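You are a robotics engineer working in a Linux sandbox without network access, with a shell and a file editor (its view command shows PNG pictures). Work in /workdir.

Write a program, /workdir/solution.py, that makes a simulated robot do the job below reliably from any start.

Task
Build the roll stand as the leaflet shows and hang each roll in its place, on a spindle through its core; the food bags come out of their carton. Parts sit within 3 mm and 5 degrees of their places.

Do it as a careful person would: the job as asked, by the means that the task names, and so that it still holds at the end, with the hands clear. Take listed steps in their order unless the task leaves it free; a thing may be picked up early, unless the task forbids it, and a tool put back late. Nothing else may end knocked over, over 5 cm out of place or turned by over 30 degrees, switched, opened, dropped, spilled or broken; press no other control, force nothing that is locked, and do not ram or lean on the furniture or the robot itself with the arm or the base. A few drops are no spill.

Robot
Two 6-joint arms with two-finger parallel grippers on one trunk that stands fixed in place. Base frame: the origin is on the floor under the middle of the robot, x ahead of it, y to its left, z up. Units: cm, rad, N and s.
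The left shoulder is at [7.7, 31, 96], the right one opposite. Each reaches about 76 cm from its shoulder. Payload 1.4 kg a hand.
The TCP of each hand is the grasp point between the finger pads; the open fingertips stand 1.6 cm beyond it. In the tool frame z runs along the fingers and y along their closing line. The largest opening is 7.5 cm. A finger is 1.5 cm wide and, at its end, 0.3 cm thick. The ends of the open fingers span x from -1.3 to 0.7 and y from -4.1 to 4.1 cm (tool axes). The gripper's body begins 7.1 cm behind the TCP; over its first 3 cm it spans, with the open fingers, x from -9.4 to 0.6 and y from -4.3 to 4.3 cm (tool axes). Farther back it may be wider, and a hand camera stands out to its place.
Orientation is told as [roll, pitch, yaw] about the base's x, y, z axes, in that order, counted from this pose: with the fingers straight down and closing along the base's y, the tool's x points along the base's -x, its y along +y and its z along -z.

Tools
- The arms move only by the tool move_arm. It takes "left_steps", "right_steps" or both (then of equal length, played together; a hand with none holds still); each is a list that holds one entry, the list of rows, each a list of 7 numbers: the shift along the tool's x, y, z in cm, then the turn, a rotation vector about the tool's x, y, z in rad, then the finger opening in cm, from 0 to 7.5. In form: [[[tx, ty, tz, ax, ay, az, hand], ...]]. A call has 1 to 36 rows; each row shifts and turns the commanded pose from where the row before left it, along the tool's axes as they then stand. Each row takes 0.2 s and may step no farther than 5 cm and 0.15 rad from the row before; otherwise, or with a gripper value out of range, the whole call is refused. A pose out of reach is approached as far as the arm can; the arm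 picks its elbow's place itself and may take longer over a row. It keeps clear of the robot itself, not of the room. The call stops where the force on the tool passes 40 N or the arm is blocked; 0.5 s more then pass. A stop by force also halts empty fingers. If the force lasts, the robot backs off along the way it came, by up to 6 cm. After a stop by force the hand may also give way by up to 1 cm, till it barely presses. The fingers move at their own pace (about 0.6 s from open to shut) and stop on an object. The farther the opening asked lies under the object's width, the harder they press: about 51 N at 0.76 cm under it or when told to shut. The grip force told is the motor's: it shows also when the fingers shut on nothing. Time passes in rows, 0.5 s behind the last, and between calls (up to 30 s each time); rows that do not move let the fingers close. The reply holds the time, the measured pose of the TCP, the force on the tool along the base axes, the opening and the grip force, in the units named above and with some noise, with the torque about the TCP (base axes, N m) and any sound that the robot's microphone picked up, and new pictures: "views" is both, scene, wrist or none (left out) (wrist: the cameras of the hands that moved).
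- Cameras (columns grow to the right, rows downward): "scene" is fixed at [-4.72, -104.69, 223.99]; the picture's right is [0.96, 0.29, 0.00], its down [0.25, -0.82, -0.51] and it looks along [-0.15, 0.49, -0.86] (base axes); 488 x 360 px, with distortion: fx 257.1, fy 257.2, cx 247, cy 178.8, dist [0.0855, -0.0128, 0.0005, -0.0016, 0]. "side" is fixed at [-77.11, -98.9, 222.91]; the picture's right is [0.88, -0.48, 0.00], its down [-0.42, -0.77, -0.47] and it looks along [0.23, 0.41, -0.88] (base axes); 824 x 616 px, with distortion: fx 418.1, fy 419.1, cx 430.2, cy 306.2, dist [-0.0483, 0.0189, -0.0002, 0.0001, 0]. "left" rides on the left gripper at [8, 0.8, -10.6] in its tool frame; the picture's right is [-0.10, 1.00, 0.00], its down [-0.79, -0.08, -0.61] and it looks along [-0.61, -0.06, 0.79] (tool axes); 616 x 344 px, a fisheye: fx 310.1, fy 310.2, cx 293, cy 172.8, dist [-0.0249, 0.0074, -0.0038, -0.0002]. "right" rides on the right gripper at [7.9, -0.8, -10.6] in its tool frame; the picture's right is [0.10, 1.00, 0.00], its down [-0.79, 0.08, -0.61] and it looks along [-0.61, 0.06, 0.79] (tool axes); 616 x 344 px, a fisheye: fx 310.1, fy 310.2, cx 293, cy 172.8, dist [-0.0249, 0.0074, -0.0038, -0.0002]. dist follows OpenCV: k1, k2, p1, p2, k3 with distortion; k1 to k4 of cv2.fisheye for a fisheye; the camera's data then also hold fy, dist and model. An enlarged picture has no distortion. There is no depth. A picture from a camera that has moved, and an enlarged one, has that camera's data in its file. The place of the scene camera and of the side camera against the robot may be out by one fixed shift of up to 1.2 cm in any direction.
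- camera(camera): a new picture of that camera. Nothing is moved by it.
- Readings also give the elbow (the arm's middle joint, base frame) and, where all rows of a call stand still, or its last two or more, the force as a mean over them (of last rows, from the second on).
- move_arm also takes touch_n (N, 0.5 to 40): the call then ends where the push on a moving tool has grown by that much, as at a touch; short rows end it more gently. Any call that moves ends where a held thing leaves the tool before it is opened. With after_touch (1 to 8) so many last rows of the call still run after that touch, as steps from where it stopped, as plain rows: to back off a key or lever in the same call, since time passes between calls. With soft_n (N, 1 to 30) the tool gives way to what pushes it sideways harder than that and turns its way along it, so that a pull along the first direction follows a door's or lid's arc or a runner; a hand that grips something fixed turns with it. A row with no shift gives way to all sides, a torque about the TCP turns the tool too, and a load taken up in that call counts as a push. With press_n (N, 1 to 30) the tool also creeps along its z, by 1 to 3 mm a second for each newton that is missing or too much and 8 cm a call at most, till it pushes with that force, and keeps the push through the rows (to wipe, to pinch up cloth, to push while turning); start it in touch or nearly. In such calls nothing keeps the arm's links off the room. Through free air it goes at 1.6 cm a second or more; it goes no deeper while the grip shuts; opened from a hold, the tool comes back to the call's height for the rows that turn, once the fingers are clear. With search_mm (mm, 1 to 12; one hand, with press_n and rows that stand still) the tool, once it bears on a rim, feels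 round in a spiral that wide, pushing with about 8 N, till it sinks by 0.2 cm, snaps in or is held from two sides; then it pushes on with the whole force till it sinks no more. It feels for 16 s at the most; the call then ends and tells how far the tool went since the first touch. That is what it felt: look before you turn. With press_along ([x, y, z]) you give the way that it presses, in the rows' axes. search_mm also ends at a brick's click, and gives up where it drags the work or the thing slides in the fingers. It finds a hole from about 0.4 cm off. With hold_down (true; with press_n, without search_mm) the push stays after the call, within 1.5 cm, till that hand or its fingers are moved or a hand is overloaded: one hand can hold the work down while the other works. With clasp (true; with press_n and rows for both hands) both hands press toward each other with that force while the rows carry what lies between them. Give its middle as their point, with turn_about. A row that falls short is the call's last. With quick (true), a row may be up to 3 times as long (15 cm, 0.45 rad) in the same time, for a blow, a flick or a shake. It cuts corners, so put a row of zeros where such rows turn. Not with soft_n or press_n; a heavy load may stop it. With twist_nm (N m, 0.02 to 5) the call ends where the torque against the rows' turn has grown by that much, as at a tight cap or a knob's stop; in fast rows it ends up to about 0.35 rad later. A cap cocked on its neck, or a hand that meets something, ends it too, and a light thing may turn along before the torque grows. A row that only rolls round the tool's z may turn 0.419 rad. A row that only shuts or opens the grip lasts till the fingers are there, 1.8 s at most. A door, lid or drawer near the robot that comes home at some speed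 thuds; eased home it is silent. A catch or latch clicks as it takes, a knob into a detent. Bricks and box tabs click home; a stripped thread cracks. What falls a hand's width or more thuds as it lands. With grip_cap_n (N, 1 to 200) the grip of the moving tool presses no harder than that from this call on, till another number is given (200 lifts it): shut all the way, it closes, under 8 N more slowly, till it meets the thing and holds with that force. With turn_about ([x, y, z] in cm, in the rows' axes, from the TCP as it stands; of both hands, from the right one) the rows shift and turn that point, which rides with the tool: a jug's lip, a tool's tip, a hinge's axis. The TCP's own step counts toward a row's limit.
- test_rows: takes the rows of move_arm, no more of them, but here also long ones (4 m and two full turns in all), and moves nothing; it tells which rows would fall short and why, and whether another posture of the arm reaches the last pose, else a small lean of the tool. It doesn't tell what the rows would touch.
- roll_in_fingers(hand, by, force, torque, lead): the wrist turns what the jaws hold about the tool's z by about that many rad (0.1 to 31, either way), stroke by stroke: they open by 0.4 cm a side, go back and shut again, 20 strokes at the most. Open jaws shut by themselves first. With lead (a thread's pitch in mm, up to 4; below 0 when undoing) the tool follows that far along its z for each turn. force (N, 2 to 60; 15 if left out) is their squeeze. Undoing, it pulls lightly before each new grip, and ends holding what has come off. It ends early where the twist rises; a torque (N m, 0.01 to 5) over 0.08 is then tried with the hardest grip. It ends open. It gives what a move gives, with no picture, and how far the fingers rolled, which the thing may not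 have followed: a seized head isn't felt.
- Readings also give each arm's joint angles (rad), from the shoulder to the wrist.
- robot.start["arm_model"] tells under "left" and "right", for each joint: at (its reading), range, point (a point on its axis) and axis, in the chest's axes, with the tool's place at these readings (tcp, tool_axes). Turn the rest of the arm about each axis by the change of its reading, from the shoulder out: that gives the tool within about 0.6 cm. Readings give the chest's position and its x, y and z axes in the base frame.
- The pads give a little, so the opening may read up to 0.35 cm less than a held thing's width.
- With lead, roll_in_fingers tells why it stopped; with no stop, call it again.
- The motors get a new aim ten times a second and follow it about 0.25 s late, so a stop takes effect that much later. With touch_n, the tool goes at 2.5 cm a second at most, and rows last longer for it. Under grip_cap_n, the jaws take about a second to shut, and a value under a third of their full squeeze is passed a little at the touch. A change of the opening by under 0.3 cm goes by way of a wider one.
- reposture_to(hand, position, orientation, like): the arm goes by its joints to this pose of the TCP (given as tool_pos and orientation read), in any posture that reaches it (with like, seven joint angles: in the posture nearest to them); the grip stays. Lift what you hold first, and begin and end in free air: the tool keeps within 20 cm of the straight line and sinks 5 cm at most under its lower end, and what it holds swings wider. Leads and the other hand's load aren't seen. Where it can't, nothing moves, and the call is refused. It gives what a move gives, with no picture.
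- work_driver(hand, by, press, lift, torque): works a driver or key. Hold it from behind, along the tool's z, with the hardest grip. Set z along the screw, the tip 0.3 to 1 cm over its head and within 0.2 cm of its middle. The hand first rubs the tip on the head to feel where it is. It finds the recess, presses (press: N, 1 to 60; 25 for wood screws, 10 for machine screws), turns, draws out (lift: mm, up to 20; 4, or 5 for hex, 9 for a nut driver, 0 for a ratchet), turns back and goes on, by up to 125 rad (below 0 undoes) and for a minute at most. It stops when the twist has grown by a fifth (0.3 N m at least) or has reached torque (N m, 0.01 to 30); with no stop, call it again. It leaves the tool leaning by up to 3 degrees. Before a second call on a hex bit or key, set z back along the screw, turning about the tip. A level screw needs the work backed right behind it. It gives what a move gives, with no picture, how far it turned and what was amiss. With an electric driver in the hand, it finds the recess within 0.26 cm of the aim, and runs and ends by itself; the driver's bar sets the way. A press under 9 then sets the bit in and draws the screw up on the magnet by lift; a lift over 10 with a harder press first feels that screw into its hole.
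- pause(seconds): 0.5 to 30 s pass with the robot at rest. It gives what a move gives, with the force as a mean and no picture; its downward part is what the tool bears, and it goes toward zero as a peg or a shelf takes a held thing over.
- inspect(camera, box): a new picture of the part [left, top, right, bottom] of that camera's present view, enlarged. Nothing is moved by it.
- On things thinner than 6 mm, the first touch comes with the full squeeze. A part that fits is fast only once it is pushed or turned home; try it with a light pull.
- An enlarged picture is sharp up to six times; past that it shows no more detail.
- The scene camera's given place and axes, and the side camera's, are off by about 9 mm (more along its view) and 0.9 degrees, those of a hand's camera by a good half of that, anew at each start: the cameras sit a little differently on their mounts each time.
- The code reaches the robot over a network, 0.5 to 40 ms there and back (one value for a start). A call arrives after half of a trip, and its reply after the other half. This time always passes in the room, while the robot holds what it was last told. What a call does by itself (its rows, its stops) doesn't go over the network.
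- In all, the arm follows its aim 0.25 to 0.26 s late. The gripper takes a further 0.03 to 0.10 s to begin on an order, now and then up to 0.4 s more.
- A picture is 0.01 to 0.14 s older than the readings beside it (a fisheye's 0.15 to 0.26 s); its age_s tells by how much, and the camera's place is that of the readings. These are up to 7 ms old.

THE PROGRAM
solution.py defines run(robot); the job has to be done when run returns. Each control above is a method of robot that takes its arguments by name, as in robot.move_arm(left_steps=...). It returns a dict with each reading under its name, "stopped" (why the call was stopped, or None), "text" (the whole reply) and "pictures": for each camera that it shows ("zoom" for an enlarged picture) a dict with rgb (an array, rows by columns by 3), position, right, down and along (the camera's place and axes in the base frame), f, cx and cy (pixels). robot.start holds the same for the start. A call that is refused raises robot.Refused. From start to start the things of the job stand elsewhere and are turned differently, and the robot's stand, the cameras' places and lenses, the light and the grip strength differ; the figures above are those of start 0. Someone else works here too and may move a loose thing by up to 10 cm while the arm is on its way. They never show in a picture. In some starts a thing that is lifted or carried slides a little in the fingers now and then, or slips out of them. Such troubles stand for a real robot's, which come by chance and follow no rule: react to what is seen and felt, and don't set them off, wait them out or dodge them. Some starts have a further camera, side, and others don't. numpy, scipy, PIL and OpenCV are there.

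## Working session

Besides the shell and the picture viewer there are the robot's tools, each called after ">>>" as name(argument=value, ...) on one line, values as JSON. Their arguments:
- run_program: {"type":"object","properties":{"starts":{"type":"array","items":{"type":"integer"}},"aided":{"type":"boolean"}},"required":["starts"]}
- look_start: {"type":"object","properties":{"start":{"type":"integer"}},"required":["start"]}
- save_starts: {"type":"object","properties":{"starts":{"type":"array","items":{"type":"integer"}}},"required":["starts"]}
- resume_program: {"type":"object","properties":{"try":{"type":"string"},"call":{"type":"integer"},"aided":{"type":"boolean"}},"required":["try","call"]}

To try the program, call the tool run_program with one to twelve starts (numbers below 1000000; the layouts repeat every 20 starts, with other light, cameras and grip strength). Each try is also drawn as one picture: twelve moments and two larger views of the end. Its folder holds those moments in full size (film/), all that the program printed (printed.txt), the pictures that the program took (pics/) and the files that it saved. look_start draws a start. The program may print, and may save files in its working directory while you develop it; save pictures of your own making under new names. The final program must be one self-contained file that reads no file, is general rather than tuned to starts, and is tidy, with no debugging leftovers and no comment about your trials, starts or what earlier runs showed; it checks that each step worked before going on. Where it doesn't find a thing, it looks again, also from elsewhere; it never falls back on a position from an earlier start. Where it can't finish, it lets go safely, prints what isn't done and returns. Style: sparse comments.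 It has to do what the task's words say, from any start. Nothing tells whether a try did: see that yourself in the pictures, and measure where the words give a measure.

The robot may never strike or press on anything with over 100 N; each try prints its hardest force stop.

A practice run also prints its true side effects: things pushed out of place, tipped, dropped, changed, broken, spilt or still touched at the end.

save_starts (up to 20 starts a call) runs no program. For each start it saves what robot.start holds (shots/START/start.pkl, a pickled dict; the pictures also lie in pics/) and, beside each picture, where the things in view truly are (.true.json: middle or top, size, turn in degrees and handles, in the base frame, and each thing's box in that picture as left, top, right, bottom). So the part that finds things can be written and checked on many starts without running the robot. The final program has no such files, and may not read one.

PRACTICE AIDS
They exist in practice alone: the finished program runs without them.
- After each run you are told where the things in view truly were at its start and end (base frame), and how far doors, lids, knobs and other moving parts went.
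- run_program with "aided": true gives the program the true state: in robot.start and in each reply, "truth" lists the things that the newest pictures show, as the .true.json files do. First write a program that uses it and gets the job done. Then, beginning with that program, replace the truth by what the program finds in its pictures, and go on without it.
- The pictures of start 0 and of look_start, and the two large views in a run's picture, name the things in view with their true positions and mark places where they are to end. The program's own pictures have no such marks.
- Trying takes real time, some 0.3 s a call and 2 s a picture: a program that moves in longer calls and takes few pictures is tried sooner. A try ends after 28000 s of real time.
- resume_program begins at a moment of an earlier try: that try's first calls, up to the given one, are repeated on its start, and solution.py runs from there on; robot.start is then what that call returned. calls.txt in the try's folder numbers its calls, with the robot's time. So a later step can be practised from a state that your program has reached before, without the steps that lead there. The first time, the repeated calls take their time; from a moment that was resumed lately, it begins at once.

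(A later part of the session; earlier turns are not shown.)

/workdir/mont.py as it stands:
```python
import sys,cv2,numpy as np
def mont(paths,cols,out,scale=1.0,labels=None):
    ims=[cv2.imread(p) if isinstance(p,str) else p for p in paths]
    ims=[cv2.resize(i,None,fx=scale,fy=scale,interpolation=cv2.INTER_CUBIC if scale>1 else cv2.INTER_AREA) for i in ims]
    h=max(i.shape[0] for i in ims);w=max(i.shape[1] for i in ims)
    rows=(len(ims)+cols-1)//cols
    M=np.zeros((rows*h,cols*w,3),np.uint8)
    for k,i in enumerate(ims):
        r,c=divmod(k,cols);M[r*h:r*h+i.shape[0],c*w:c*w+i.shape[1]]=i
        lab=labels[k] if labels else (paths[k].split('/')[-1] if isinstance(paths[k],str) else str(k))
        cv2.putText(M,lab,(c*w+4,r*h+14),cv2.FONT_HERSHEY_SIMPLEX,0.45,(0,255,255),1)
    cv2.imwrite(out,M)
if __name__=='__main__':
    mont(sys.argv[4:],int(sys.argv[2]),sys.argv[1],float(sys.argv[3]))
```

```bash
cd /workdir && cat src/f_sight.py
```

```text
# ---------------------------------------------------------------- finding

# How unsure a part's pose is: when it has just been seen, when it may have been nudged, and when it has been found.
SEEN = spread(0.06, 0.06, 0.02, 0.05, 0.05, 0.2)
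NUDGED = spread(0.35, 0.3, 0.06, 0.2, 0.2, 1.2)
FOUND = spread(0.9, 0.5, 0.06, 0.2, 0.2, 2.0)
ROLLING = spread(0, 0, 0.1, 0, 0.5, 0)
DROPPED = spread(0, 0, 0.5, 8.0, 2.5, 0)
ASTRAY = spread(0.9, 0.9, 0.9, 1.5, 1.5, 1.5)
GRIPPED = spread(0.3, 0.08, 0.3, 0.8, 2.0, 0.7)
REGIONS = [(-20, 14, -58, -34), (-20, 16, -42, -14), (-17, 17, -17, 17), (-17, 17, 14, 44), (-17, 20, 38, 57),
           (12, 36, 0, 44)]
CONTAINERS = {"white": ["carton"], "spindle": list(ROLLS)}


def racked(board):
    """The parts that the board's racks hold."""
    places = [("panel", PANEL, RACK_PANELS, 0.3), ("rail", RAIL, RACK_RAILS, 0.8), ("spindle", SPINDLE, RACK_SPINDLES, 1.8)]
    return [Part(name, shape, shift(0, y, z), board) for name, shape, ys, z in places for y in ys]


def laid_out(board):
    """The loose things at the places that the board has for them."""
    rolls = [Part(name, shape, shift(0, CRADLES[name], shape.radius), board) for name, shape in ROLLS.items()]
    return [Part("base", BASE, shift(), board), Part("carton", CARTON, shift(0.3, CRADLES["white"]), board)] + rolls[:3]


def rests(part):
    """The places in the board's racks and cradles for a part of this kind."""
    if part.name in ROLLS:
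        return shift(0, list(CRADLES.values())[:3], part.shape.radius)
    return np.array([other.place for other in racked(None) + laid_out(None) if other.name == part.name])


def lying(part, cov):
    """A covariance in level axes, told in the axes of a part that may lie on its side."""
    return carried(cov, inv(unspun(part.pose)) @ part.pose)


def unsure(part):
    """How far a part may be from where it was last seen, if it has crept a little."""
    crept = carried(GRIPPED, part.place) if isinstance(part.holder, Hand) else lying(part, NUDGED)
    return crept if part.doubt is None else crept + part.doubt


def loosened(part, cov):
    """A round part has no turn about its axis to find, but may lie a little higher or lower."""
    if not isinstance(part.shape, Rod):
        return cov
    return (cov + ROLLING) * np.outer([1, 1, 1, 0, 1, 1], [1, 1, 1, 0, 1, 1])


def likeness(part, views, parts):
    """How far the pixels that should show a part have its colour, up to 1. White is told from silver by its light."""
    colours, lights = [np.zeros(1)], [np.zeros(1)]
    for view in views:
        uv = view.grid(4).reshape(-1, 2)
        uv = uv[cast(view.pose, view.rays(uv), [part])[1] == 0]
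        uv = uv[cast(view.pose, view.rays(uv), [part] + parts + view.blockers)[1] == 0]
        colours.append(sample(view.colours, uv) @ (AKIN[part.shape.colours].max(0) > 0.55))
        green = view.rgb[view.colours[..., GREEN] > 0.7]
        if len(green) > 500:
            lights.append(sample(view.rgb, uv)[:, 1] / np.percentile(green[:, 1], 70))
    white = np.clip((np.percentile(np.concatenate(lights), 30) - 0.9) / 0.35, 0, 1)
    return min(1, np.concatenate(colours).mean() / 0.5) * {"white": white, "silver": 1 - white}.get(part.name, 1)


class Watcher(Cell):
    """Finds the things, and keeps track of them and of the hands."""

    def __init__(self, robot):
        super().__init__(robot)
        self.recent = []

    def forget(self, part):
        super().forget(part)
        self.recent = []

    def parts(self):
        return self.still() + self.limbs(*self.hands)

    def named(self, name):
        return [thing for thing in self.things if thing.name == name]

    def shoot(self, *hands, balance=False):
        rows = {hand.name + "_steps": [[[0.0] * 6 + [hand.opening]]] for hand in hands}
        pictures = self.call("move_arm", views="wrist", **rows)["pictures"]
        for hand in hands:
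            self.check_hold(hand)
            hand.gains = white_balance(pictures[hand.name]) if balance else hand.gains
        return [View(pictures[hand.name], hand.camera, hand.gains) for hand in hands]

    def enlarge(self, hand, box):
        zoom = self.robot.inspect(camera=hand.name, box=np.asarray(box, int).tolist())["pictures"]["zoom"]
        return View(zoom, hand.camera, hand.gains)

    def close_ups(self, hands, rod):
        """New views from these hands, and enlarged ones of those ends of a rod that they have in sight."""
        views = self.shoot(*hands)
        for hand in hands:
            p = apply(inv(hand.camera.pose) @ rod.pose, [(-12.2, 0, 0), (12.2, 0, 0)])
            for point in p[hand.lens.shows(p, 15) & in_sight(hand.camera.pose, p - 0.7 * unit(p), self.parts())]:
                half = np.clip(1300 / np.linalg.norm(point), 52, 110)
                middle = np.clip(hand.lens.pixels(point), half, hand.lens.size - half)
                views.append(self.enlarge(hand, np.r_[middle - half, middle + half]))
        return views

    def look(self, hands, loose=(), views=None):
        """Fits the hands and the loose parts to new pictures; loose tells what is unsure beyond the usual."""
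        views = views or self.shoot(*hands)
        wanted, loose = [self.board] + self.things, dict(loose)
        shown = [thing for thing in self.things if thing.doubt is not None and any(
            view.shows(apply(inv(view.pose) @ thing.pose, thing.shape.skin)).any() for view in views)]
        doubts = {thing: loosened(thing, loose.get(thing, thing.doubt)) for thing in shown + list(loose)}
        fit = Fit(views, self.parts(), wanted, {**{hand: hand.doubt() for hand in hands}, **doubts})
        fit.good = True
        for hand, view in zip(hands, views):
            count, share = fit.support([part for part in wanted if not part.rides(hand)], view)
            if count > 30 and share > 0.6:
                hand.learn(fit.doubt(hand))
            else:
                fit.good = False
        for thing in doubts:
            count, share = fit.support([part for part in self.things if part.rides(thing)])
            if share > 0.5 and count > 15 and (fit.good or thing in loose):
                thing.doubt = fit.doubt(thing) + SEEN
            elif thing not in loose:
                fit.undo(thing)
        return fit

    def recheck(self, hands, doubts, views=None):
        """Looks at parts. Returns the fit if each is about where it was thought to be; wider doubts get a second go."""
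        views, movers = views or self.shoot(*hands), [*doubts, *hands]
        before = [mover.place for mover in movers]
        for scale, extra in ((1, 0.0), (9, 0.1)):
            fit = self.look(hands, {part: scale * doubt for part, doubt in doubts.items()}, views)
            if all(fit.shows(part, extra) for part in doubts):
                return fit
            for mover, place in zip(movers, before):
                mover.place = place
        return None

    def examine(self, hands, doubts):
        """A recheck with enlarged views of the ends of the last rod among the parts."""
        rods = [part for part in doubts if isinstance(part.shape, Rod)]
        return self.recheck(hands, doubts, self.close_ups(hands, rods[-1]) if rods else None)

    def vantages(self, hand, groups, span=(19, 32), margin=3.0, steep=0.5, across=0 * X, unlike=(), avoid=()):
        """Tool poses from which this hand's camera sees each group of points from above and across a line, the best first."""
        points = np.vstack(groups)
        share = block_diag(*[np.full((len(group), 1), 1 / len(group)) for group in groups])
        middle, count = points.mean(0), 3000
        bearing = np.arctan2(*(middle - hand.shoulder())[1::-1])
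        yaw, tip, lean = RANDOM.uniform((-1.9, -0.6, -0.4), (1.9, 0.6, 0.9), (count, 3)).T
        poses = turn(Z, bearing + yaw) @ turn(X, tip) @ turn(Y, -lean) @ FINGERS_DOWN
        aim = hand.lens.rays(hand.lens.centre + RANDOM.uniform((-190, -125), (190, -10), (count, 2)))
        seen = apply(hand.camera.place, aim * RANDOM.uniform(*span, (count, 1)))
        poses[:, :3, 3] = middle - np.einsum("nij,nj->ni", poses[:, :3, :3], seen)
        q, room = hand.solve(poses)
        keep = (room > 0.06) & (poses[:, 2, 3] > BOARD_Z + margin)
        poses, q = np.concatenate([hand.pose[None], poses[keep]]), np.vstack([hand.q, q[keep]])
        eyes = poses @ hand.camera.place
        p = apply(inv(eyes), points)
        worth = hand.lens.shows(p, 12) * np.minimum(1.0, span[0] / np.linalg.norm(p, axis=2))
        sights = unit(eyes[:, None, :3, 3] - points)
        worth *= np.clip(sights[..., 2] / steep, 0, 1) ** 3 * (1 - (sights @ across) ** 2) ** 1.5
        worth *= in_sight(hand.camera.pose, p.reshape(-1, 3), self.limbs(hand)).reshape(worth.shape)
        toil = 0.002 * np.linalg.norm((q - hand.q) * JOINT_LEVERS, axis=1)
        for eye in unlike:
            toil += 0.6 * np.exp(-np.linalg.norm(eyes[:, :3, 3] - eye[:3, 3], axis=1) / 10)

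        def merit(k):
            return np.log(worth[k] @ share + 0.02).mean(-1) - toil[k]

        order = []
        for some in np.array_split(np.argsort(-merit(np.arange(len(q)))), len(q) // 150 + 1):
            if len(order) < 50:
                some = some[self.gaps(hand, q[some], parts=self.limbs(self.other(hand)) + list(avoid), far=4.5) > 4]
                order += list(some[self.gaps(hand, q[some], parts=self.still(), far=margin + 0.5) > margin])
        if not order:
            raise Trouble(f"the {hand.name} camera has no place to look from")
        order = order[:70]
        screens = self.still() + self.limbs(self.other(hand)) + list(avoid)
        for k in order:
            worth[k] *= in_sight(eyes[k], p[k], screens)
        return poses[order][np.argsort(-merit(order))]

    def watch(self, hand, groups, **options):
        """Goes to the best vantage point to which there is a way."""
        goals = self.vantages(hand, groups, **options)
        goal = next((goal for goal in goals[::4] if self.route(hand, goal, 1.5) is not None), goals[0])
        if apart(goal, hand.pose) > 0.1:
            self.travel(hand, goal)

    def patch(self, x0, x1, y0, y1):
        """Points over a part of the table, given in the board's axes."""
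        x, y = grid(np.linspace(x0, x1, 5), np.linspace(y0, y1, 6))
        return apply(self.board.pose, np.c_[x, y, np.full(len(x), 3.0)])

    def calibrate(self, hand, view):
        """Finds how the camera sits on its mount, from the outline of the dark fingers. Tells whether it did."""
        given = hand.camera.place
        bright = np.dstack([np.log(view.rgb.mean(-1) + 8), view.colours[..., :GREY].sum(-1)])

        def contrast(d):
            uv = view.pixels(apply(inv(view.pose), marks["point"]) - d[:, None])
            out = marks["normal"] * marks["lit"][:, None]
            return sum(np.tanh(sample(bright, uv + k * out) - sample(bright, uv - k * out)).mean((1, 2)) for k in reaches)

        for reaches, widths in (((2.5, 7), (1.7, 1.7, 3.4)), ((2,), (0.3, 0.4, 0.8))):
            marks = outline(view, hand.body, hand.fingers)
            hand.camera.place = hand.camera.place @ along(climb(contrast, widths, 3600))
        uv = outline(view, hand.body, hand.fingers)["uv"]
        (left, top), (right, bottom) = np.clip([uv.min(0) - 12, uv.max(0) + 12], 0, view.size)
        middle = (left + right) // 2
        views = [view, self.enlarge(hand, (left, top, middle, bottom)), self.enlarge(hand, (middle, top, right, bottom))]
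        fit = Fit(views, hand.body, hand.fingers, {hand.camera: spread(0.15, 0.15, 0.3, 0.1, 0.1, 0.4)})
        found = all(fit.support([finger])[1] > 0.7 for finger in hand.fingers)
        hand.camera.place = hand.camera.place if found else given
        return found

    def sight_board(self, hand, view, guess, widths):
        """Roughly where the board lies and how the camera is tilted, by the colours; and how well they match."""
        eye, uv = view.pose, view.grid(9).reshape(-1, 2)
        rays = view.rays(uv)
        keep = np.isinf(cast(eye, rays, self.limbs(*self.hands))[0]) & (rays @ eye[2, :3] < -0.25) & (rays[:, 2] > 0.5)
        rays, seen = rays[keep], sample(view.colours, uv[keep]).argmax(1)
        ahead = eye[:3, :3] @ unit(np.array([0, -0.3, 1]))
        pivot = along(eye[:3, 3] + ahead * (BOARD_Z - eye[2, 3]) / ahead[2])
        nominal = Part("board", BOARD, shift())
        fixed = [nominal, Part("leaflet", LEAFLET, shift())] + racked(nominal)
        spots = np.column_stack(grid(np.arange(-30, 50, 0.8), np.arange(-80, 80, 0.8), 0.0))

        def chances(source, scene):
            colour = cast(along(source), unit(spots - source), scene)[2].reshape(100, 200)
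            return (AKIN / AKIN.sum(1, keepdims=True))[np.where(colour == OTHER, GREY, colour)]

        def score(d):
            camera = inv(nudge(pivot, d) @ inv(pivot) @ guess) @ eye
            slant = rays @ np.swapaxes(camera[:, :3, :3], 1, 2)
            ground = camera[:, None, :2, 3] - slant[..., :2] / slant[..., 2:] * camera[:, None, 2:3, 3]
            cell = np.clip(((ground - spots[0, :2]) / 0.8).round(), 0, (99, 199)).astype(int)
            return odds[cell[..., 0], cell[..., 1], seen].mean(1)

        for blur, widths in ((2.5, [*widths[:2], 0.1, 0.01, 0.01, widths[2]]), (1.2, [4, 4, 2.5, 0.1, 0.1, 0.1]),
                             (0.7, [2, 2, 1.5, 0.05, 0.05, 0.05])):
            bare, full = (chances((inv(guess) @ eye)[:3, 3], scene) for scene in (fixed, fixed + laid_out(nominal)))
            loose = cv2.GaussianBlur(np.maximum(full - bare, 0), (0, 0), 4)
            chance = cv2.GaussianBlur(bare, (0, 0), blur) * (1 - loose.sum(-1, keepdims=True)) + loose
            odds = np.log(chance + 0.02)
            best = climb(score, widths)
            merit, guess = score(best[None])[0], nudge(pivot, best) @ inv(pivot) @ guess
        level = nudge(along(eye[:3, 3]), np.r_[0, 0, 0, np.cross(guess[:3, 2], Z)]) @ along(-eye[:3, 3])
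        board = flat_pose(*(level @ guess)[:2, 3], BOARD_Z, heading(level @ guess))
        return board, board @ inv(guess) @ eye, merit

    def locate(self, hand, view):
        """Searches widely, by the edges, for the pose of the hand that took a view. Returns its support and the pose."""
        anchors = [part for part in [self.board] + self.things if not part.rides(hand)]
        start, tries = hand.place, []
        for step in self.board.pose @ shift(*grid((0, -2.5, 2.5), (0, -3.3, 3.3, -6.6, 6.6))) @ inv(self.board.pose):
            hand.place = step @ start
            fit = Fit([view], self.parts(), anchors, {hand: ASTRAY})
            (count, share), board_share = fit.support(anchors), fit.support([self.board])[1]
            tries.append((share * (count > 100 and board_share > 0.6), hand.place))
            if tries[-1][0] > 0.88:
                break
        hand.place = start
        return best_of(tries)

    def take_bearings(self, hand, first):
        """Calibrates a camera and ties its hand to the board. The first hand also fixes the board's place."""
        self.jaws(hand, 6.0)
        tried, calibrated = [], False
        for _ in range(5):
            strips = [self.patch(-17, 14, *ys) for ys in ((-46, -36), (-20, 20), (20, 36), (36, 46))]
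            self.watch(hand, strips, span=(36, 48), margin=7.0, steep=0.7, unlike=tried)
            view, = self.shoot(hand, balance=True)
            calibrated = calibrated or self.calibrate(hand, view)
            tried.append(view.pose)
            board, eye, _ = self.sight_board(hand, view, self.board.pose, (6, 6, 0.12))
            self.board.place = board if first else self.board.place
            hand.place = self.board.pose @ inv(board) @ eye @ inv(hand.camera.place)
            share, place = self.locate(hand, view)
            if calibrated and share > 0.72:
                back = along(first * (eye - place @ hand.camera.place)[:3, 3] * (1, 1, 0))
                self.board.place = back @ self.board.place
                hand.restart(back @ place)
                self.look([hand], views=[view])
                return view.frozen(self.limbs(*self.hands))
            hand.place = hand.pose_at(hand.q)
        raise Trouble(f"the {hand.name} camera does not find the board")

    def candidates(self, part, views):
        """Likely places with their doubts, which are wider for a part that lies on other things."""
        search = Search(part.shape, views, self.still(), self.board.pose)
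        stances = turn(X, [0, np.pi / 2, -np.pi / 2][:3 if part.shape in (PANEL, RAIL) else 1])
        for stance in stances:
            for place in search.likely(stance, 15 // len(stances)):
                low = apply(place, part.shape.skin)[:, 2].min() < ground(*place[:2, 3]) + 0.2
                yield place, FOUND + DROPPED * (not low or abs(place[2, 0]) > 0.01)

    def family(self, part):
        """A part and what is fixed in it."""
        return [part] + [thing for thing in self.things + self.missing if thing.holder is part and thing.doubt is None]

    def try_place(self, part, views, doubt):
        """Fits a part to frozen views, and tells how well it shows there, up to about 1."""
        family, worth = self.family(part), {}
        others = [other for other in self.still() if other not in family]
        for view in views:
            p = apply(inv(view.pose) @ part.pose, part.shape.skin[::3])
            worth[view] = (view.shows(p) * in_sight(view.pose, p, others + view.blockers) / np.linalg.norm(p, axis=1)).mean()
        views = [view for view in sorted(views, key=worth.get)[-3:] if worth[view] > 0.3 * max(worth.values())]
        if not views:
            return 0.0
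        doubts = {part: loosened(part, doubt), **{view.camera: spread(*[0.05] * 3, *[0.1] * 3) for view in views}}
        fit = Fit(views, others + family, family, doubts)
        for view in views:
            fit.undo(view.camera)
        (count, share), (ends, end_share) = (fit.support(family, across=a, clear=0.2) for a in (False, True))
        part.doubt = fit.doubt(part) + 4 * SEEN
        merit = 0.7 * share * min(1, count / 30) + 0.3 * end_share * min(1, ends / 8)
        return merit * (0.5 + 0.5 * likeness(part, views, others + family[1:]))

    def plausible(self, part):
        """Whether a part rests on something, and does not run through another thing."""
        skin = apply(part.pose, part.shape.skin)[None]
        spine = apply(part.pose, (part.shape.low + part.shape.high) / 2 + np.linspace(-9, 9, 37)[:, None] * X)[None]
        solid = [thing for thing in self.things if thing.name not in CONTAINERS.get(part.name, ())]
        twin = any(np.linalg.norm((inv(other.pose) @ part.pose)[1:3, 3]) < 0.8 for other in self.named(part.name))
        return (not twin and clearance(skin, solid)[0] > -0.45 and clearance(spine, solid)[0] > 0
                and clearance(skin, self.fixtures + self.things)[0] < 0.8)

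    def detect(self, part, views, guesses):
        """Looks for a missing part in these views, first at the guessed places. Tells whether it is there.

        A faint likeness counts only when much of the table has been seen.
        """
        least = np.interp(len(views), (2, 8), (0.8, 0.6))
        holder, tries = part.holder, [(least, part.place, part.doubt)]
        part.holder = self.board
        for group in ([(place, FOUND) for place in guesses], self.candidates(part, views)):
            for part.place, doubt in group:
                merit = self.try_place(part, views, lying(part, doubt)) * (1 - 0.35 * deceptive(part.place))
                tries.append((merit * self.plausible(part), part.place, part.doubt))
                if tries[-1][0] > 0.9:
                    break
            if best_of(tries)[0] > 0.8:
                break
        merit, part.place, part.doubt = best_of(tries)
        part.holder = self.board if merit > least else holder
        return merit > least

    def relocate(self, part, views, bias):
        """Searches these views for a part that has pivoted in the fingers or has slid along itself."""
        views = [view.frozen([limb for limb in self.limbs(*self.hands) if not limb.rides(part)]) for view in views]
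        searches = [grid(0, np.arange(-10, 10.1, 2))]
        if part.holder in self.hands:
            searches.insert(0, grid(np.radians(np.arange(-63, 64, 7)), 0))
        for pivots, slides in searches:
            start, doubt, tries = part.place, 5 * unsure(part), [(0.45, part.place, part.doubt)]
            for pivot, slide in zip(pivots, slides):
                part.place = turn(Y, pivot) @ start @ shift(slide)
                merit = self.try_place(part, views, doubt) + bias * (pivot == slide == 0)
                tries.append((merit, part.place, part.doubt))
            _, part.place, part.doubt = best_of(tries)

    def scan(self, region, hands=None):
        """Adds a view of this part of the table to the recent ones. A hand that has gone astray is found again."""
        patch = self.patch(*region)
        hand = min(hands or self.hands, key=lambda h: np.linalg.norm(patch.mean(0) - h.shoulder()) + 25 * bool(h.held))
        if not hand.held:
            self.jaws(hand, OPEN)
        self.make_room(hand, (along(patch.mean(0) + 15 * Z) @ FINGERS_DOWN)[None])
        self.watch(hand, [patch], span=(28, 44), margin=5.0, steep=0.85, unlike=[view.pose for view in self.recent])
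        fit = self.look([hand])
        count, share = fit.support([part for part in fit.wanted if not part.rides(hand)])
        if count > 100 and share < 0.68:
            better, place = self.locate(hand, fit.views[0])
            if better > share + 0.15:
                hand.restart(place)
                fit = self.look([hand], views=fit.views)
        if fit.good:
            self.recent = self.recent[-11:] + [fit.views[0].frozen(self.limbs(*self.hands))]

    def find(self, part, guesses):
        """Looks for a missing part in the recent views, then from one place after another, outward from the first guess."""
        x, y = np.clip(guesses[0][:2, 3], (-6, -48), (12, 44))
        regions = sorted(REGIONS, key=lambda r: abs(np.mean(r[2:]) - y))
        for region in [(x - 16, x + 16, y - 13, y + 13)] * 2 + regions + regions[:3] + [None]:
            if self.recent and self.detect(part, self.recent, guesses):
                family = self.family(part)
                self.things += family
                self.missing = [thing for thing in self.missing if thing not in family]
                return True
            if region:
                self.scan(region)
        return False

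    def find_board(self):
        guess = flat_pose(47, 0, BOARD_Z, 0)
        sights = [self.sight_board(hand, hand.lens, guess, (22, 28, 0.25)) for hand in self.hands]
        self.board.place = max(sights, key=lambda sight: sight[2])[0]
        self.things = racked(self.board)
        self.recent = [self.take_bearings(self.left, True), self.take_bearings(self.right, False)]

    def place_trunk(self):
        """The room's axes are tied to the board; this puts the robot's body where the shoulders are in them."""
        left, right = self.left.shoulder(), self.right.shoulder()
        middle = (left + right - self.left.chain.points[0] - self.right.chain.points[0]) / 2
        self.trunk.place = flat_pose(*middle[:2], 0, np.arctan2(right[0] - left[0], left[1] - right[1]))
```

```bash
cd /workdir && cat src/j_run.py src/d_hand.py && cat z_dev.py | head -120
```

```text
# ---------------------------------------------------------------- the whole job

class Job(Hanger):
    """Does one step after another, and picks up the thread after a setback."""

    def survey(self):
        self.find_board()
        self.place_trunk()
        for region in REGIONS[:2] + REGIONS[:5]:
            self.scan(region)
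        absent = [part for part in self.things if not self.in_rack(part)]
        self.things = [part for part in self.things if part not in absent]
        self.base, self.carton, *rolls = laid_out(self.board)
        white = Part("white", ROLLS["white"], IN_CARTON, self.carton)
        white.doubt = SEEN
        self.missing = [self.base, self.carton, *rolls, white, *absent]
        self.retrieve()

    def in_rack(self, part):
        place, merit = part.place, self.try_place(part, self.recent, 2 * SEEN)
        part.place, part.doubt = place, None
        return merit > 0.55

    def guesses(self, part):
        """Places in the board's axes at which a missing part may well be."""
        poses = [part.pose]
        if part.name == "white" and self.carton in self.things:
            poses += list(self.carton.pose @ IN_CARTON @ shift((0, -2.5, -5, -7.5, 2.5, 5)))
        if part.shape is SPINDLE:
            for roll in self.loose_rolls():
                if np.linalg.norm(roll.pose[:3, 3] - part.pose[:3, 3]) < 20:
                    poses += list(unspun(roll.pose) @ shift(np.arange(-15, 16, 3), 0, -CORE_PLAY))
        if isinstance(part.shape, Rod) and all(seat.parts for seat in self.grooves):
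            poses += [self.base.pose @ raised(berth.places[0], CORE_PLAY * (part.shape is SPINDLE))
                      for berth in self.berths if not berth.parts]
        slides = (0, -3, 3, -6, 6) if part.shape in (PANEL, RAIL, SPINDLE) else (0,)
        return [inv(self.board.pose) @ pose for pose in poses] + [place @ shift(x) for x in slides for place in rests(part)]

    def loose_rolls(self):
        return [roll for name in ROLLS for roll in self.named(name) if not self.slot_of(roll)]

    def nest(self, part):
        """Notes what a part that has been found lies in, and which way round the base is to be built on."""
        if self.in_carton(part):
            self.stow(part)
        if part is self.base and len(self.family(part)) == 1 and not -0.75 * np.pi < heading(part.pose) <= 0.25 * np.pi:
            part.place = part.place @ turn(Z, np.pi)
        for seat in [seat for seat in self.grooves + self.notches if seat.name == part.name and not seat.parts]:
            for place in seat.places[apart(self.base.pose @ seat.places, part.pose, 11) < 0.6]:
                part.holder, part.place, part.doubt, seat.parts = self.base, place, None, {part: place}
        for roll in self.loose_rolls() * (part.shape is SPINDLE):
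            ends = apply(inv(roll.pose) @ part.pose, [(-ROLL_HALF, 0, 0), (ROLL_HALF, 0, 0)])
            if np.linalg.norm(ends[:, 1:], axis=1).max() < CORE_R and abs(ends[:, 0]).min() < 1.3 * ROLL_HALF:
                self.rest(part, roll)

    def retrieve(self):
        """Looks for all that is missing. What is not found stays missing."""
        for part in list(self.missing):
            if part in self.missing and self.find(part, self.guesses(part)):
                self.nest(part)

    def step(self):
        """Does the next thing that is to be done; tells whether there was one."""
        if self.base not in self.things:
            raise Trouble("the base is missing")
        slot = next((slot for slot in self.slots if not slot.parts), None)
        if slot in self.berths:
            self.load(slot)
        elif slot in self.notches:
            self.fill(slot)
        elif slot and any(later.parts for later in self.notches):
            raise Trouble(f"the {slot.label} is out of place under the rails")
        elif slot:
            self.fill(slot, self.grooves[1] if slot is self.grooves[0] else None)
        elif self.carton.home is not None and (abs(offset(self.carton.home, self.carton.place)) > (2.5, 2.5, 9, 9, 9, 0.3)).any():
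            self.move_carton(self.carton.home)
        else:
            for slot in self.slots[::-1]:
                self.audit(slot, self.hands, 1.3)
            return False
        return True

    def recover(self, setbacks):
        """Finds out how things stand. After every second setback in a row, rolls and spindles are taken up afresh."""
        for hand in self.hands:
            self.relax(hand)
            if hand.held and self.in_carton(hand.held):
                roll = hand.held
                self.let_go(hand, self.carton)
                self.stow(roll)
            self.rise(hand, 1.5)
        for hand in self.hands * (setbacks == 3):
            self.scan(REGIONS[2], [hand])
        for hand, part in [(hand, hand.held) for hand in self.hands if hand.held]:
            seen = self.seek(self.other(hand), part)
            for thing in self.contents(part):
                if seen and not self.seek(self.other(hand), thing):
                    self.forget(thing)
            if not seen or part is self.carton or (setbacks % 2 == 0 and isinstance(part.shape, Rod)):
                self.put_back(hand)
            if not seen:
                self.forget(part)
        if self.base in self.things and not self.seek(min(self.hands, key=lambda hand: bool(hand.held)), self.base):
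            self.forget(self.base)
        self.retrieve()

    def work(self):
        setbacks = 0
        for _ in range(45):
            try:
                if self.base is None:
                    self.survey()
                elif setbacks:
                    self.recover(setbacks)
                if not self.step():
                    return True
                setbacks = 0
            except (Trouble, self.robot.Refused) as trouble:
                print(f"Setback: {trouble}.")
                setbacks += 1
                if setbacks > 7:
                    break
        return False

    def withdraw(self):
        """Sets down what is still held, and takes the hands clear of the work."""
        for hand in self.hands * 3:
            try:
                if hand.held:
                    self.put_back(hand)
                self.park(hand)
            except (Trouble, self.robot.Refused) as trouble:
                print(f"Setback: {trouble}.")


def run(robot):
    job = Job(robot)
    done = job.work()
    job.withdraw()
    undone = [slot.label for slot in job.slots if not slot.parts] or ["putting the carton back and the last check"]
    print("The stand is built and the rolls hang." if done else f"Not done: {', '.join(undone)}.")


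# ---------------------------------------------------------------- hands

OPEN = 7.5
ARM_RADIUS = 4.5
BODY_SKIN = np.vstack([PALM.skin, CAMERA.skin])


def finger_skin(opening):
    half = np.asarray(opening)[..., None, None] / 2 * Y
    return np.concatenate([FINGERS[side].skin + side * half for side in (-1, 1)], -2)


class Hand:
    """An arm with its gripper and camera. Its true pose is its reading plus errors learnt from the pictures."""

    FRICTION = np.radians([0.12, 0.28, 0.16, 0.14, 0.14, 0.14])
    # Sigmas of the joints' offsets, their sag, the tool's offset, the shoulder's, and a rest that holds only nearby.
    ERRORS = np.r_[np.radians([0.6, 0.7, 0.8, 2.2, 2.2, 1.5, 0, 0.7, 0.7, 1.5, 2, 1]),
                   [0.3] * 3, [0.01] * 3, 1.2, 1.2, 0.5, 0.008, 0.008, 0.025, [0.09] * 3, [0.003] * 3]

    def __init__(self, name, start):
        self.name, self.side = name, 1 if name == "left" else -1
        self.chain = Chain(start["arm_model"][name], np.array(start["chest position"]))
        self.mean, self.cov = np.zeros(30), np.eye(30)
        self.fingers = [Part("finger", FINGERS[side], np.eye(4), self) for side in (-1, 1)]
        self.body = self.fingers + [Part("palm", PALM, np.eye(4), self), Part("camera", CAMERA, np.eye(4), self)]
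        lengths = np.linalg.norm(np.diff(self.chain.points[1:], axis=0), axis=1)
        self.links = [plain(OTHER, rings([(-3, ARM_RADIUS), (n + 3, ARM_RADIUS)], 8)) for n in lengths]
        self.held, self.girth, self.opening = None, 0.0, OPEN
        self.lag, self.drag, self.seen_at = np.zeros((3, 6))
        self.read(start)
        self.command = self.reading
        picture = start["pictures"][name]
        self.camera = Part("camera", None, inv(self.reading) @ camera_pose(picture), self)
        self.gains = white_balance(picture)
        self.lens = View(picture, self.camera, self.gains)

    def read(self, reply):
        self.reading = along(reply[self.name + "_tool_pos"])
        self.reading[:3, :3] = Rotation.from_euler("xyz", reply[self.name + "_orientation"]).as_matrix()
        self.reading = self.reading @ FINGERS_DOWN
        self.q = self.chain.solve(self.reading)[0]
        self.width, self.force = reply[self.name + "_width"], np.array(reply[self.name + "_force"])
        for finger, side in zip(self.fingers, (-1, 1)):
            finger.place = shift(y=side * max(self.width, 0) / 2)
        self.place = self.pose_at(self.q)
        self.arm = self.arm_at(self.q)

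    def skeleton(self, q):
        """Where a point on each joint's axis truly lies."""
        errors = self.mean * self.ERRORS
        points = self.chain.joints(q + errors[:6])[1]
        return points + errors[18:21] + np.cross(errors[21:24], points - self.chain.points[0])

    def arm_at(self, q):
        joints = self.skeleton(q)
        return [Part("arm", link, along(a) @ pointing(b - a)) for link, a, b in zip(self.links, joints[1:], joints[2:])]

    def ghost(self, pose):
        """The arm and the gripper as they will stand with the tool at this pose."""
        return self.arm_at(self.solve(pose)[0]) + [Part(part.name, part.shape, pose @ part.place) for part in self.body]

    @property
    def pose(self):
        return self.place

    def rides(self, other):
        return self is other

    def nearness(self, q):
        return np.exp(-np.linalg.norm(q - self.seen_at, axis=-1) / 0.6)

    def slopes(self, q):
        """How each unknown error moves the tool at these joint angles, in the tool's axes."""
        T, points, axes = self.chain.joints(q)
        R, tcp = T[..., :3, :3], T[..., None, :3, 3]
        joints = np.concatenate([np.cross(axes, tcp - points) @ R, axes @ R], -1)
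        load = (axes * np.cross((tcp + points[..., 5:, :]) / 2 - points, -Z)).sum(-1, keepdims=True) / 40
        shoulder = np.block([[R, 0 * R], [np.cross(np.eye(3), tcp - points[..., :1, :]) @ R, R]])
        tool = np.broadcast_to(np.eye(6), joints.shape)
        rest = tool * self.nearness(q)[..., None, None]
        return np.concatenate([joints, joints * load, tool, shoulder, rest], -2) * self.ERRORS[:, None]

    def pose_at(self, q):
        return nudge(self.chain.pose(q), self.mean @ self.slopes(q))

    def solve(self, T):
        """Joint angles that truly bring the tool to these poses, and the room left to the limits."""
        q, room = self.chain.solve(T)
        for _ in range(2):
            q, room = self.chain.solve(T @ inv(nudge(np.eye(4), self.mean @ self.slopes(q))))
        return q, room

    def reaches(self, *poses):
        """The least room over stacks of poses, element by element."""
        return np.min([self.solve(T)[1] for T in np.broadcast_arrays(*poses)], axis=0)

    def way_to(self, *poses):
        """Joint angles along straight lines from here through these poses."""
        path, room = self.solve(line(self.pose, *poses))
        if room[1:].min() < min(room[0], 0) - 0.03:
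            raise Trouble(f"the {self.name} hand cannot reach along its way")
        return np.vstack([self.q, path[1:]])

    def doubt(self):
        """The covariance of the tool's true pose, before a look."""
        keep = np.r_[np.ones(24), np.full(6, 0.9 * self.nearness(self.q))]
        self.mean, self.cov = self.mean * keep, self.cov * np.outer(keep, keep) + np.diag(1 - keep ** 2)
        self.seen_at = self.q
        self.place = self.pose_at(self.q)
        A = self.slopes(self.q)
        return A.T @ self.cov @ A

    def learn(self, cov):
        """Takes in that a look has put the tool at self.place, with this covariance."""
        A = self.slopes(self.q)
        before = A.T @ self.cov @ A
        gain = self.cov @ A @ inv(before)
        self.mean = self.mean + gain @ offset(self.pose_at(self.q), self.place)
        self.cov = self.cov - gain @ (before - cov) @ gain.T

    def restart(self, place):
        """Drops what has been learnt, and takes in that the tool is at about this pose."""
        self.mean, self.cov = np.zeros(30), np.eye(30)
        cov, self.place = 0.05 * self.doubt(), place
        self.learn(cov)

    def shoulder(self):
        return self.skeleton(self.q)[0]

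    def bones(self, q):
        """Points along the arm's links."""
        points = self.skeleton(q)
        shares = np.linspace(0.2, 1, 5)[:, None]
        links = [points[..., k:k + 1, :] * (1 - shares) + points[..., k + 1:k + 2, :] * shares for k in (1, 2)]
        return np.concatenate(links + [points[..., 4:, :]], -2)

    def rows(self, path, pace):
        """The poses to command along a path of joint angles, with friction and lag allowed for."""
        poses = self.chain.pose(path)
        steps = offset(poses[:-1], poses[1:])
        cost = np.maximum(np.linalg.norm(steps[:, :3], axis=1), 27 * np.linalg.norm(steps[:, 3:], axis=1)) / pace
        way = np.r_[0, np.cumsum(cost)]
        share = np.linspace(0, 1, int(1.25 * way[-1]) + 3)
        eased = way[-1] * (share - np.sin(2 * np.pi * share) / (8 * np.pi))
        q = np.stack([np.interp(eased, way, joint) for joint in path.T], -1)
        drags = []
        for step in np.diff(q, axis=0):
            self.drag = np.clip(self.drag + 4 * step, -self.FRICTION, self.FRICTION)
            drags.append(self.drag)
        q = q[1:] + self.lag + drags
        return self.chain.pose(np.clip(q, self.chain.limits[:, 0] + 0.004, self.chain.limits[:, 1] - 0.004))


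# ================================================================ development only
import pickle, time, traceback, os
np.set_printoptions(precision=2, suppress=True, linewidth=200)
import warnings; warnings.filterwarnings('ignore')
_T0 = time.time(); _LOG = open("log.txt", "w"); _N = dict(call=0, look=0, t=0.0); _TRUTH = {}
def log(*a):
    _LOG.write(' '.join([f"c{_N['call']}", *map(str, a)]) + '\n'); _LOG.flush()
def _v(v, n=2): return ','.join(f"{round(float(x), n) + 0:g}" for x in v)
def _fmt(T):
    return f"({_v(T[:3, 3], 1)}|{_v(np.degrees(Rotation.from_matrix(T[:3, :3]).as_euler('xyz')), 0)})"
def _d(d):
    return f"({_v(d[:3])}|{_v(np.degrees(d[3:]), 1)})"
class _Robot:
    def __init__(self, robot): self._r = robot; self.start = robot.start; self.Refused = robot.Refused
    def __getattr__(self, name):
        def f(**kw):
            r = getattr(self._r, name)(**kw); _N['call'] += 1; _N['t'] = r.get('t', _N['t'])
            if 'truth' in r:
                tr = r['truth']; _TRUTH['now'] = tr['things'] if isinstance(tr, dict) else tr
            for k, p in r.get('pictures', {}).items(): _N['pic_' + k] = p
            odd = [l for l in r['text'].split('\n') if not l.startswith(('left_', 'right_', 't:', 'chest', 'left joints', 'right joints')) and l.strip()]
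            odd = [l for l in odd if not l.startswith('stops so far')]
            if name == 'move_arm' and (r['stopped'] or (odd and not r.get('pictures'))): log('   reply', r['stopped'], odd)
            return r
        return f
def _overlay(view, parts, wanted):
    m = outline(view, parts, wanted); im = cv2.resize((255 * np.clip(view.rgb[..., ::-1] / 255, 0, 1) ** 0.7).astype(np.uint8), None, fx=1.5, fy=1.5, interpolation=cv2.INTER_CUBIC)
    if len(m['uv']):
        pl, me = edges_near(view, m, 4, 3); hit = ((np.abs(pl) < 1.3) & (me > 0.06)).any(1)
        for uv, h in zip(m['uv'], hit):
            cv2.circle(im, tuple(((uv + .5) * 24 - 8).astype(int)), 13, (0, 255, 0) if h else (0, 0, 255), -1, cv2.LINE_AA, 4)
    return im
class _Pick(pickle.Pickler):
    def persistent_id(self, o):
        if isinstance(o, _Robot): return 'robot'
        if isinstance(o, Shape):
            for k, v in _SHAPES.items():
                if v is o: return k
        if isinstance(o, type) and o.__name__ in globals() and globals()[o.__name__] is o and o.__module__ == Part.__module__: return 'class:' + o.__name__
    def reducer_override(self, o):
        if isinstance(o, View): return _blank, (View,), {k: (v.astype(np.uint8) if k == 'rgb' else v) for k, v in {**o.__dict__, 'rgb': o.rgb.clip(0, 255).round()}.items() if k not in ('colours', 'akin')}
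        return NotImplemented
_blank = object.__new__
_SHAPES = {**{k: v for k, v in globals().items() if isinstance(v, Shape)}, **{'roll:' + k: v for k, v in ROLLS.items()}, **{f'finger:{k}': v for k, v in FINGERS.items()}}
def dump(name, o):
    with open(name + '.pkl', 'wb') as f: _Pick(f).dump(o)
_fit_init = Fit.__init__
def _fit(self, views, parts, wanted, doubts, *a, **k):
    t = time.time(); _N['look'] += 1; n = _N['look']
    if KEEP: dump(f"fit{n:03d}", dict(views=views, parts=parts, wanted=wanted, doubts=doubts))
    _fit_init(self, views, parts, wanted, doubts, *a, **k)
    if any(m.name == 'camera' and m.holder is None for m in doubts): _N['look'] -= 1; return
    log(f" fit{n} {time.time() - t:.1f}s", *[f"{c}:{s:.2f}" for c, s in (self.support(wanted, v) for v in views)])
    for m, o in zip(self.movers, self.origins):
        ps = [p for p in wanted if p.rides(m)] if isinstance(m, Part) else []
        sup = ' '.join(f"{c}:{s:.2f}" for c, s in (self.support(ps), self.support(ps, across=True))) if ps else ''
        minor = isinstance(m, Part) and m.doubt is not None and np.allclose(doubts[m], loosened(m, m.doubt))
        log(f"    {'~' if minor else '*'}{m.name} {_d(offset(o, m.place))} sd {_d(np.sqrt(np.diag(self.doubt(m))))} {sup}")
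    cv2.imwrite(f"fit{n:03d}.jpg", np.vstack([cv2.resize(i, (924, i.shape[0] * 924 // i.shape[1])) for i in (_overlay(v, parts, wanted) for v in views)]), [cv2.IMWRITE_JPEG_QUALITY, 85])
Fit.__init__ = _fit
KEEP = True
def _trace(cls, *names):
    for name in names:
        def wrap_(f, name=name):
            def g(self, *a, **k):
                def show(x): return x.label if hasattr(x, 'label') else x.name if hasattr(x, 'name') else _fmt(x) if isinstance(x, np.ndarray) and x.shape == (4, 4) else f"{x:.2f}" if isinstance(x, float) else x if isinstance(x, (str, int, bool)) else '.'
                log(name, *map(show, a), {kk: show(v) for kk, v in k.items()} or '')
                try: r = f(self, *a, **k)
                except Trouble as e:
                    log('  !!', name, e); raise
                if name in ('settle', 'slide', 'go'):
                    h = a[0]; tg = [x for x in a[1:] if isinstance(x, np.ndarray)][-1]
                    log('    ->', r or '', 'off', _d(offset(tg, h.pose) @ block_diag(tg[:3, :3].T, tg[:3, :3].T)), 'F', _v(h.force, 0), 'w', h.width)
                elif name == 'jaws': log('    -> w', a[0].width)
                elif isinstance(r, (float, bool, str, int, np.bool_)): log('    ->', round(r, 2) if isinstance(r, float) else r, *([_fmt(a[0].place)] if name == 'try_place' else []))
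                return r
            return g
        if hasattr(cls, name): setattr(cls, name, wrap_(getattr(cls, name)))
_trace(Job,'go','park','calibrate','find_board','watch','slide','settle','jaws','find','scan','try_place','let_go','insert','align','fill','recheck','rise',
       'review','aim','lift','put_down','put_back','show','line_up','run_in','thread','centre','hang','unpack','move_carton','load','enter','audit','seek','sight','forget','locate')
_ex=Job.examine
def _exx(s,hands,doubts):
    r=_ex(s,hands,doubts)
    if any(isinstance(p.shape,Rod) for p in doubts):
        if s.base in doubts: log('    EXAM',bool(r),len(r.views) if r else '',*[f"{p.name} {(inv(s.base.pose)@p.pose)[1,3]:.2f} sd {np.sqrt(r.doubt(p)[0,0]) if r else 0:.2f}" for p in doubts if p is not s.base])
        else:
            a,b=doubts;log('    AIM',bool(r),len(r.views) if r else '','tip',_v(apply(inv(a.pose)@b.pose,[SPINDLE_HALF,0,0]),2),*([r.support([b]),'sd',_v(np.sqrt(np.diag(carried(r.doubt(b),shift(SPINDLE_HALF))))[:3],2)] if r else []))
    return r
Job.examine=_exx
```

```bash
cd /workdir && python3 lg.py 028_start129 3 0 75 | cut -c1-220 | head -120; ls runs/028_start129 | head -40
```

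```text
== runs/028_start129/log.txt
0 find_board
0 jaws left 6.00 -> w 5.98
1 watch left .
3 calibrate left .
5 fit1 0.7s 138:0.93 89:0.89 90:0.87
5 *camera (-0.02,0.06,-0.07|0,0,-0.2) sd (0.03,0.02,0.03|0.1,0.1,0.1) -> True
5 locate left .
5 fit2 1.4s 844:0.97
5 *left (-0.38,-0.24,-0.42|0.1,0.6,-0.9) sd (0.07,0.03,0.04|0.1,0.1,0.1)
5 fit3 1.8s 844:0.97
5 *left (-0.01,0,0|0,0,0) sd (0.06,0.03,0.04|0.1,0.1,0.1)
5 jaws right 6.00 -> w 6.0
6 watch right .
8 calibrate right .
10 fit4 0.8s 122:0.96 84:0.86 85:0.98
10 *camera (-0.02,0.14,-0.29|0,0,-0.3) sd (0.03,0.03,0.04|0.1,0.1,0.2) -> True
10 locate right .
10 fit5 2.0s 567:0.85
10 *right (0.23,-0.61,0.92|-1,-1.5,-0.1) sd (0.09,0.09,0.15|0.1,0.1,0.1)
10 fit6 2.4s 565:0.85
10 *right (0.58,2.47,1.92|-1.1,-1.4,-0.1) sd (0.08,0.09,0.14|0.1,0.1,0.1)
10 fit7 2.3s 563:0.85
10 *right (-0.12,-3.71,-0.06|-1,-1.5,0) sd (0.08,0.09,0.15|0.1,0.1,0.1)
10 fit8 2.1s 561:0.76
10 *right (2.07,5.73,0.58|0.8,-1.6,-0.3) sd (0.08,0.11,0.09|0.1,0.2,0.1)
10 fit9 2.0s 630:0.48
10 *right (0.62,-1.55,0.62|1.5,-3.6,0.7) sd (0.09,0.11,0.13|0.1,0.2,0.1)
10 fit10 2.5s 555:0.84
10 *right (-2.16,-0.28,0.8|-1,-1.6,0) sd (0.09,0.09,0.17|0.2,0.1,0.1)
10 fit11 3.6s 561:0.84
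10 *right (-1.81,2.82,1.74|-1,-1.5,-0.1) sd (0.08,0.09,0.14|0.1,0.1,0.1)
10 fit12 3.0s 556:0.84
10 *right (-2.52,-3.37,-0.19|-0.9,-1.6,0) sd (0.09,0.09,0.16|0.2,0.1,0.1)
10 fit13 2.7s 563:0.76
10 *right (-0.36,6.08,0.52|0.8,-1.6,-0.3) sd (0.08,0.11,0.08|0.1,0.2,0.1)
10 fit14 2.0s 606:0.51
10 *right (-1.89,-2.18,-0.48|0.9,-2.6,0.2) sd (0.09,0.14,0.15|0.2,0.2,0.1)
10 fit15 2.1s 558:0.87
10 *right (2.55,-0.97,1.34|-1.3,-1.4,-0.1) sd (0.07,0.08,0.11|0.1,0.1,0.1)
10 fit16 2.1s 572:0.82
10 *right (2.28,2.35,0.2|0.4,-0.6,-0.8) sd (0.15,0.09,0.11|0.1,0.2,0.1)
10 fit17 1.7s 570:0.87
10 *right (2.19,-4.08,0.38|-1.3,-1.5,-0.1) sd (0.07,0.08,0.11|0.1,0.1,0.1)
10 fit18 1.9s 557:0.77
10 *right (4.12,5.32,1.5|0,-1.5,-0.2) sd (0.08,0.1,0.09|0.1,0.2,0.1)
10 fit19 2.0s 607:0.53
10 *right (2.55,-3,0.45|0.3,-0.5,-0.6) sd (0.09,0.13,0.13|0.1,0.2,0.1)
10 fit20 2.2s 561:0.81
10 *right (-0.2,0.23,0.35|0,-0.3,0.2) sd (0.07,0.08,0.09|0.1,0.1,0.1)
10 scan .
10 jaws right 7.50 -> w 7.51
11 watch right .
13 fit21 0.3s 38:0.95
13 *right (-0.19,-0.36,-0.09|0.7,0.2,0.1) sd (0.24,0.42,0.38|0.7,0.9,0.4)
13 scan .
13 jaws right 7.50 -> w 7.51
14 watch right .
16 fit22 0.3s 34:0.05
16 *right (-0.01,-0.01,0.02|0.1,0,0) sd (0.29,0.36,0.31|0.5,0.8,0.3)
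16 scan .
16 jaws right 7.50 -> w 7.51
17 watch right .
19 fit23 0.3s 48:0.33
19 *right (0.54,-0.17,0.09|0.3,0.5,-0.1) sd (0.31,0.25,0.25|0.5,0.6,0.2)
19 scan .
19 jaws right 7.50 -> w 7.51
20 watch right .
22 fit24 0.3s 42:0.06
22 *right (0.1,0.04,0.01|0,0.1,0) sd (0.37,0.25,0.23|0.5,0.6,0.2)
22 scan .
22 jaws left 7.50 -> w 7.49
23 watch left .
25 fit25 0.9s 395:0.97
25 *left (0.34,0.27,0.34|1.7,0.7,0.2) sd (0.17,0.13,0.07|0.2,0.2,0.1)
25 scan .
25 jaws left 7.50 -> w 7.49
26 watch left .
28 fit26 1.9s 811:0.96
28 *left (-0.31,-0.27,0.03|0.1,-0.4,0.2) sd (0.02,0.03,0.03|0.1,0.1,0)
28 scan .
28 jaws left 7.50 -> w 7.49
29 watch left .
31 fit27 2.2s 734:0.95
31 *left (-0.07,0.15,-0.07|-0.4,-0.3,-0.2) sd (0.02,0.03,0.05|0.1,0.1,0.1)
31 try_place panel . . -> 0.89 (0,38.7,0.3|0,0,0)
31 RACK panel (0,38.7,0.3|0,0,0) True
31 try_place panel . . -> 0.95 (0,42.5,0.3|0,0,0)
31 RACK panel (0,42.5,0.3|0,0,0) True
31 try_place rail . . -> 0.97 (0,31.1,0.8|0,0,0)
31 RACK rail (0,31.1,0.8|0,0,0) True
31 try_place rail . . -> 0.96 (0,34.9,0.8|0,0,0)
31 RACK rail (0,34.9,0.8|0,0,0) True
31 try_place spindle . . -> 0.95 (0,17.9,1.8|0,0,0)
31 RACK spindle (0,17.9,1.8|0,0,0) True
31 try_place spindle . . -> 0.94 (0,21.2,1.8|0,0,0)
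31 RACK spindle (0,21.2,1.8|0,0,0) True
31 try_place spindle . . -> 0.97 (0,24.5,1.8|0,0,0)
31 RACK spindle (0,24.5,1.8|0,0,0) True
31 try_place spindle . . -> 0.95 (0,27.8,1.8|0,0,0)
31 RACK spindle (0,27.8,1.8|0,0,0) True
31 find base .
31 try_place base . . -> 0.79 (-0.1,0,0|0,0,0)
31 try_place base . . -> 0.79 (-0.1,0,0|0,0,0)
31 try_place base . . -> 0.8 (-0.1,0,-0.1|0,0,0)
31 try_place base . . -> 0.8 (-0.1,0,-0.1|0,0,180)
31 try_place base . . -> 0.8 (-0.1,0,-0.1|0,0,180)
31 try_place base . . -> 0.81 (-0.1,0,-0.1|0,0,0)
31 try_place base . . -> 0.8 (-0.1,0,-0.1|0,0,180)
31 try_place base . . -> 0.8 (-0.1,0,-0.1|0,0,0)
31 try_place base . . -> 0.42 (-0.1,-2.2,-0.2|0,0,0)
31 try_place base . . -> 0.43 (-0.1,-2.2,-0.2|0,0,180)
31 try_place base . . -> 0.81 (-0.1,0,-0.1|0,0,0)
31 try_place base . . -> 0.81 (-0.1,0,-0.1|0,0,180) -> True
31 FOUND base (-0.1,0,-0.1|0,0,180)
31 =SEEN base (0.1,0,1.4) tilt 0 h 2.8 err (-0.1,0,0|0.4)
31 find carton .
31 try_place carton . . -> 0.33 (-0.8,-40.6,0|0,0,0)
31 try_place carton . . -> 0.34 (-0.8,-40.6,0|0,0,0)
31 try_place carton . . -> 0.2 (6.9,-25.3,1.6|20,-3,9)
calls.txt
det031carton.pkl
det034carton.pkl
det036carton.pkl
det039carton.pkl
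det042carton.pkl
det045carton.pkl
det048carton.pkl
det051carton.pkl
det054carton.pkl
det057carton.pkl
det060carton.pkl
det063blue.pkl
det063brown.pkl
det063carton.pkl
det063silver.pkl
det063white.pkl
det066white.pkl
det069white.pkl
det072white.pkl
det075white.pkl
det078white.pkl
det081white.pkl
det084white.pkl
det087white.pkl
det090white.pkl
det093white.pkl
det096white.pkl
det217carton.pkl
det217silver.pkl
det217white.pkl
film
film.png
fit001.jpg
fit002.jpg
fit003.jpg
fit004.jpg
fit005.jpg
fit006.jpg
fit007.jpg
```

```bash
cd /workdir && python3 mont.py v/a.png 2 0.8 runs/028_start129/fit020.jpg runs/028_start129/fit021.jpg runs/028_start129/fit022.jpg runs/028_start129/fit023.jpg runs/028_start129/fit024.jpg runs/028_start129/fit003.jpg
```

```text
(no output)
```

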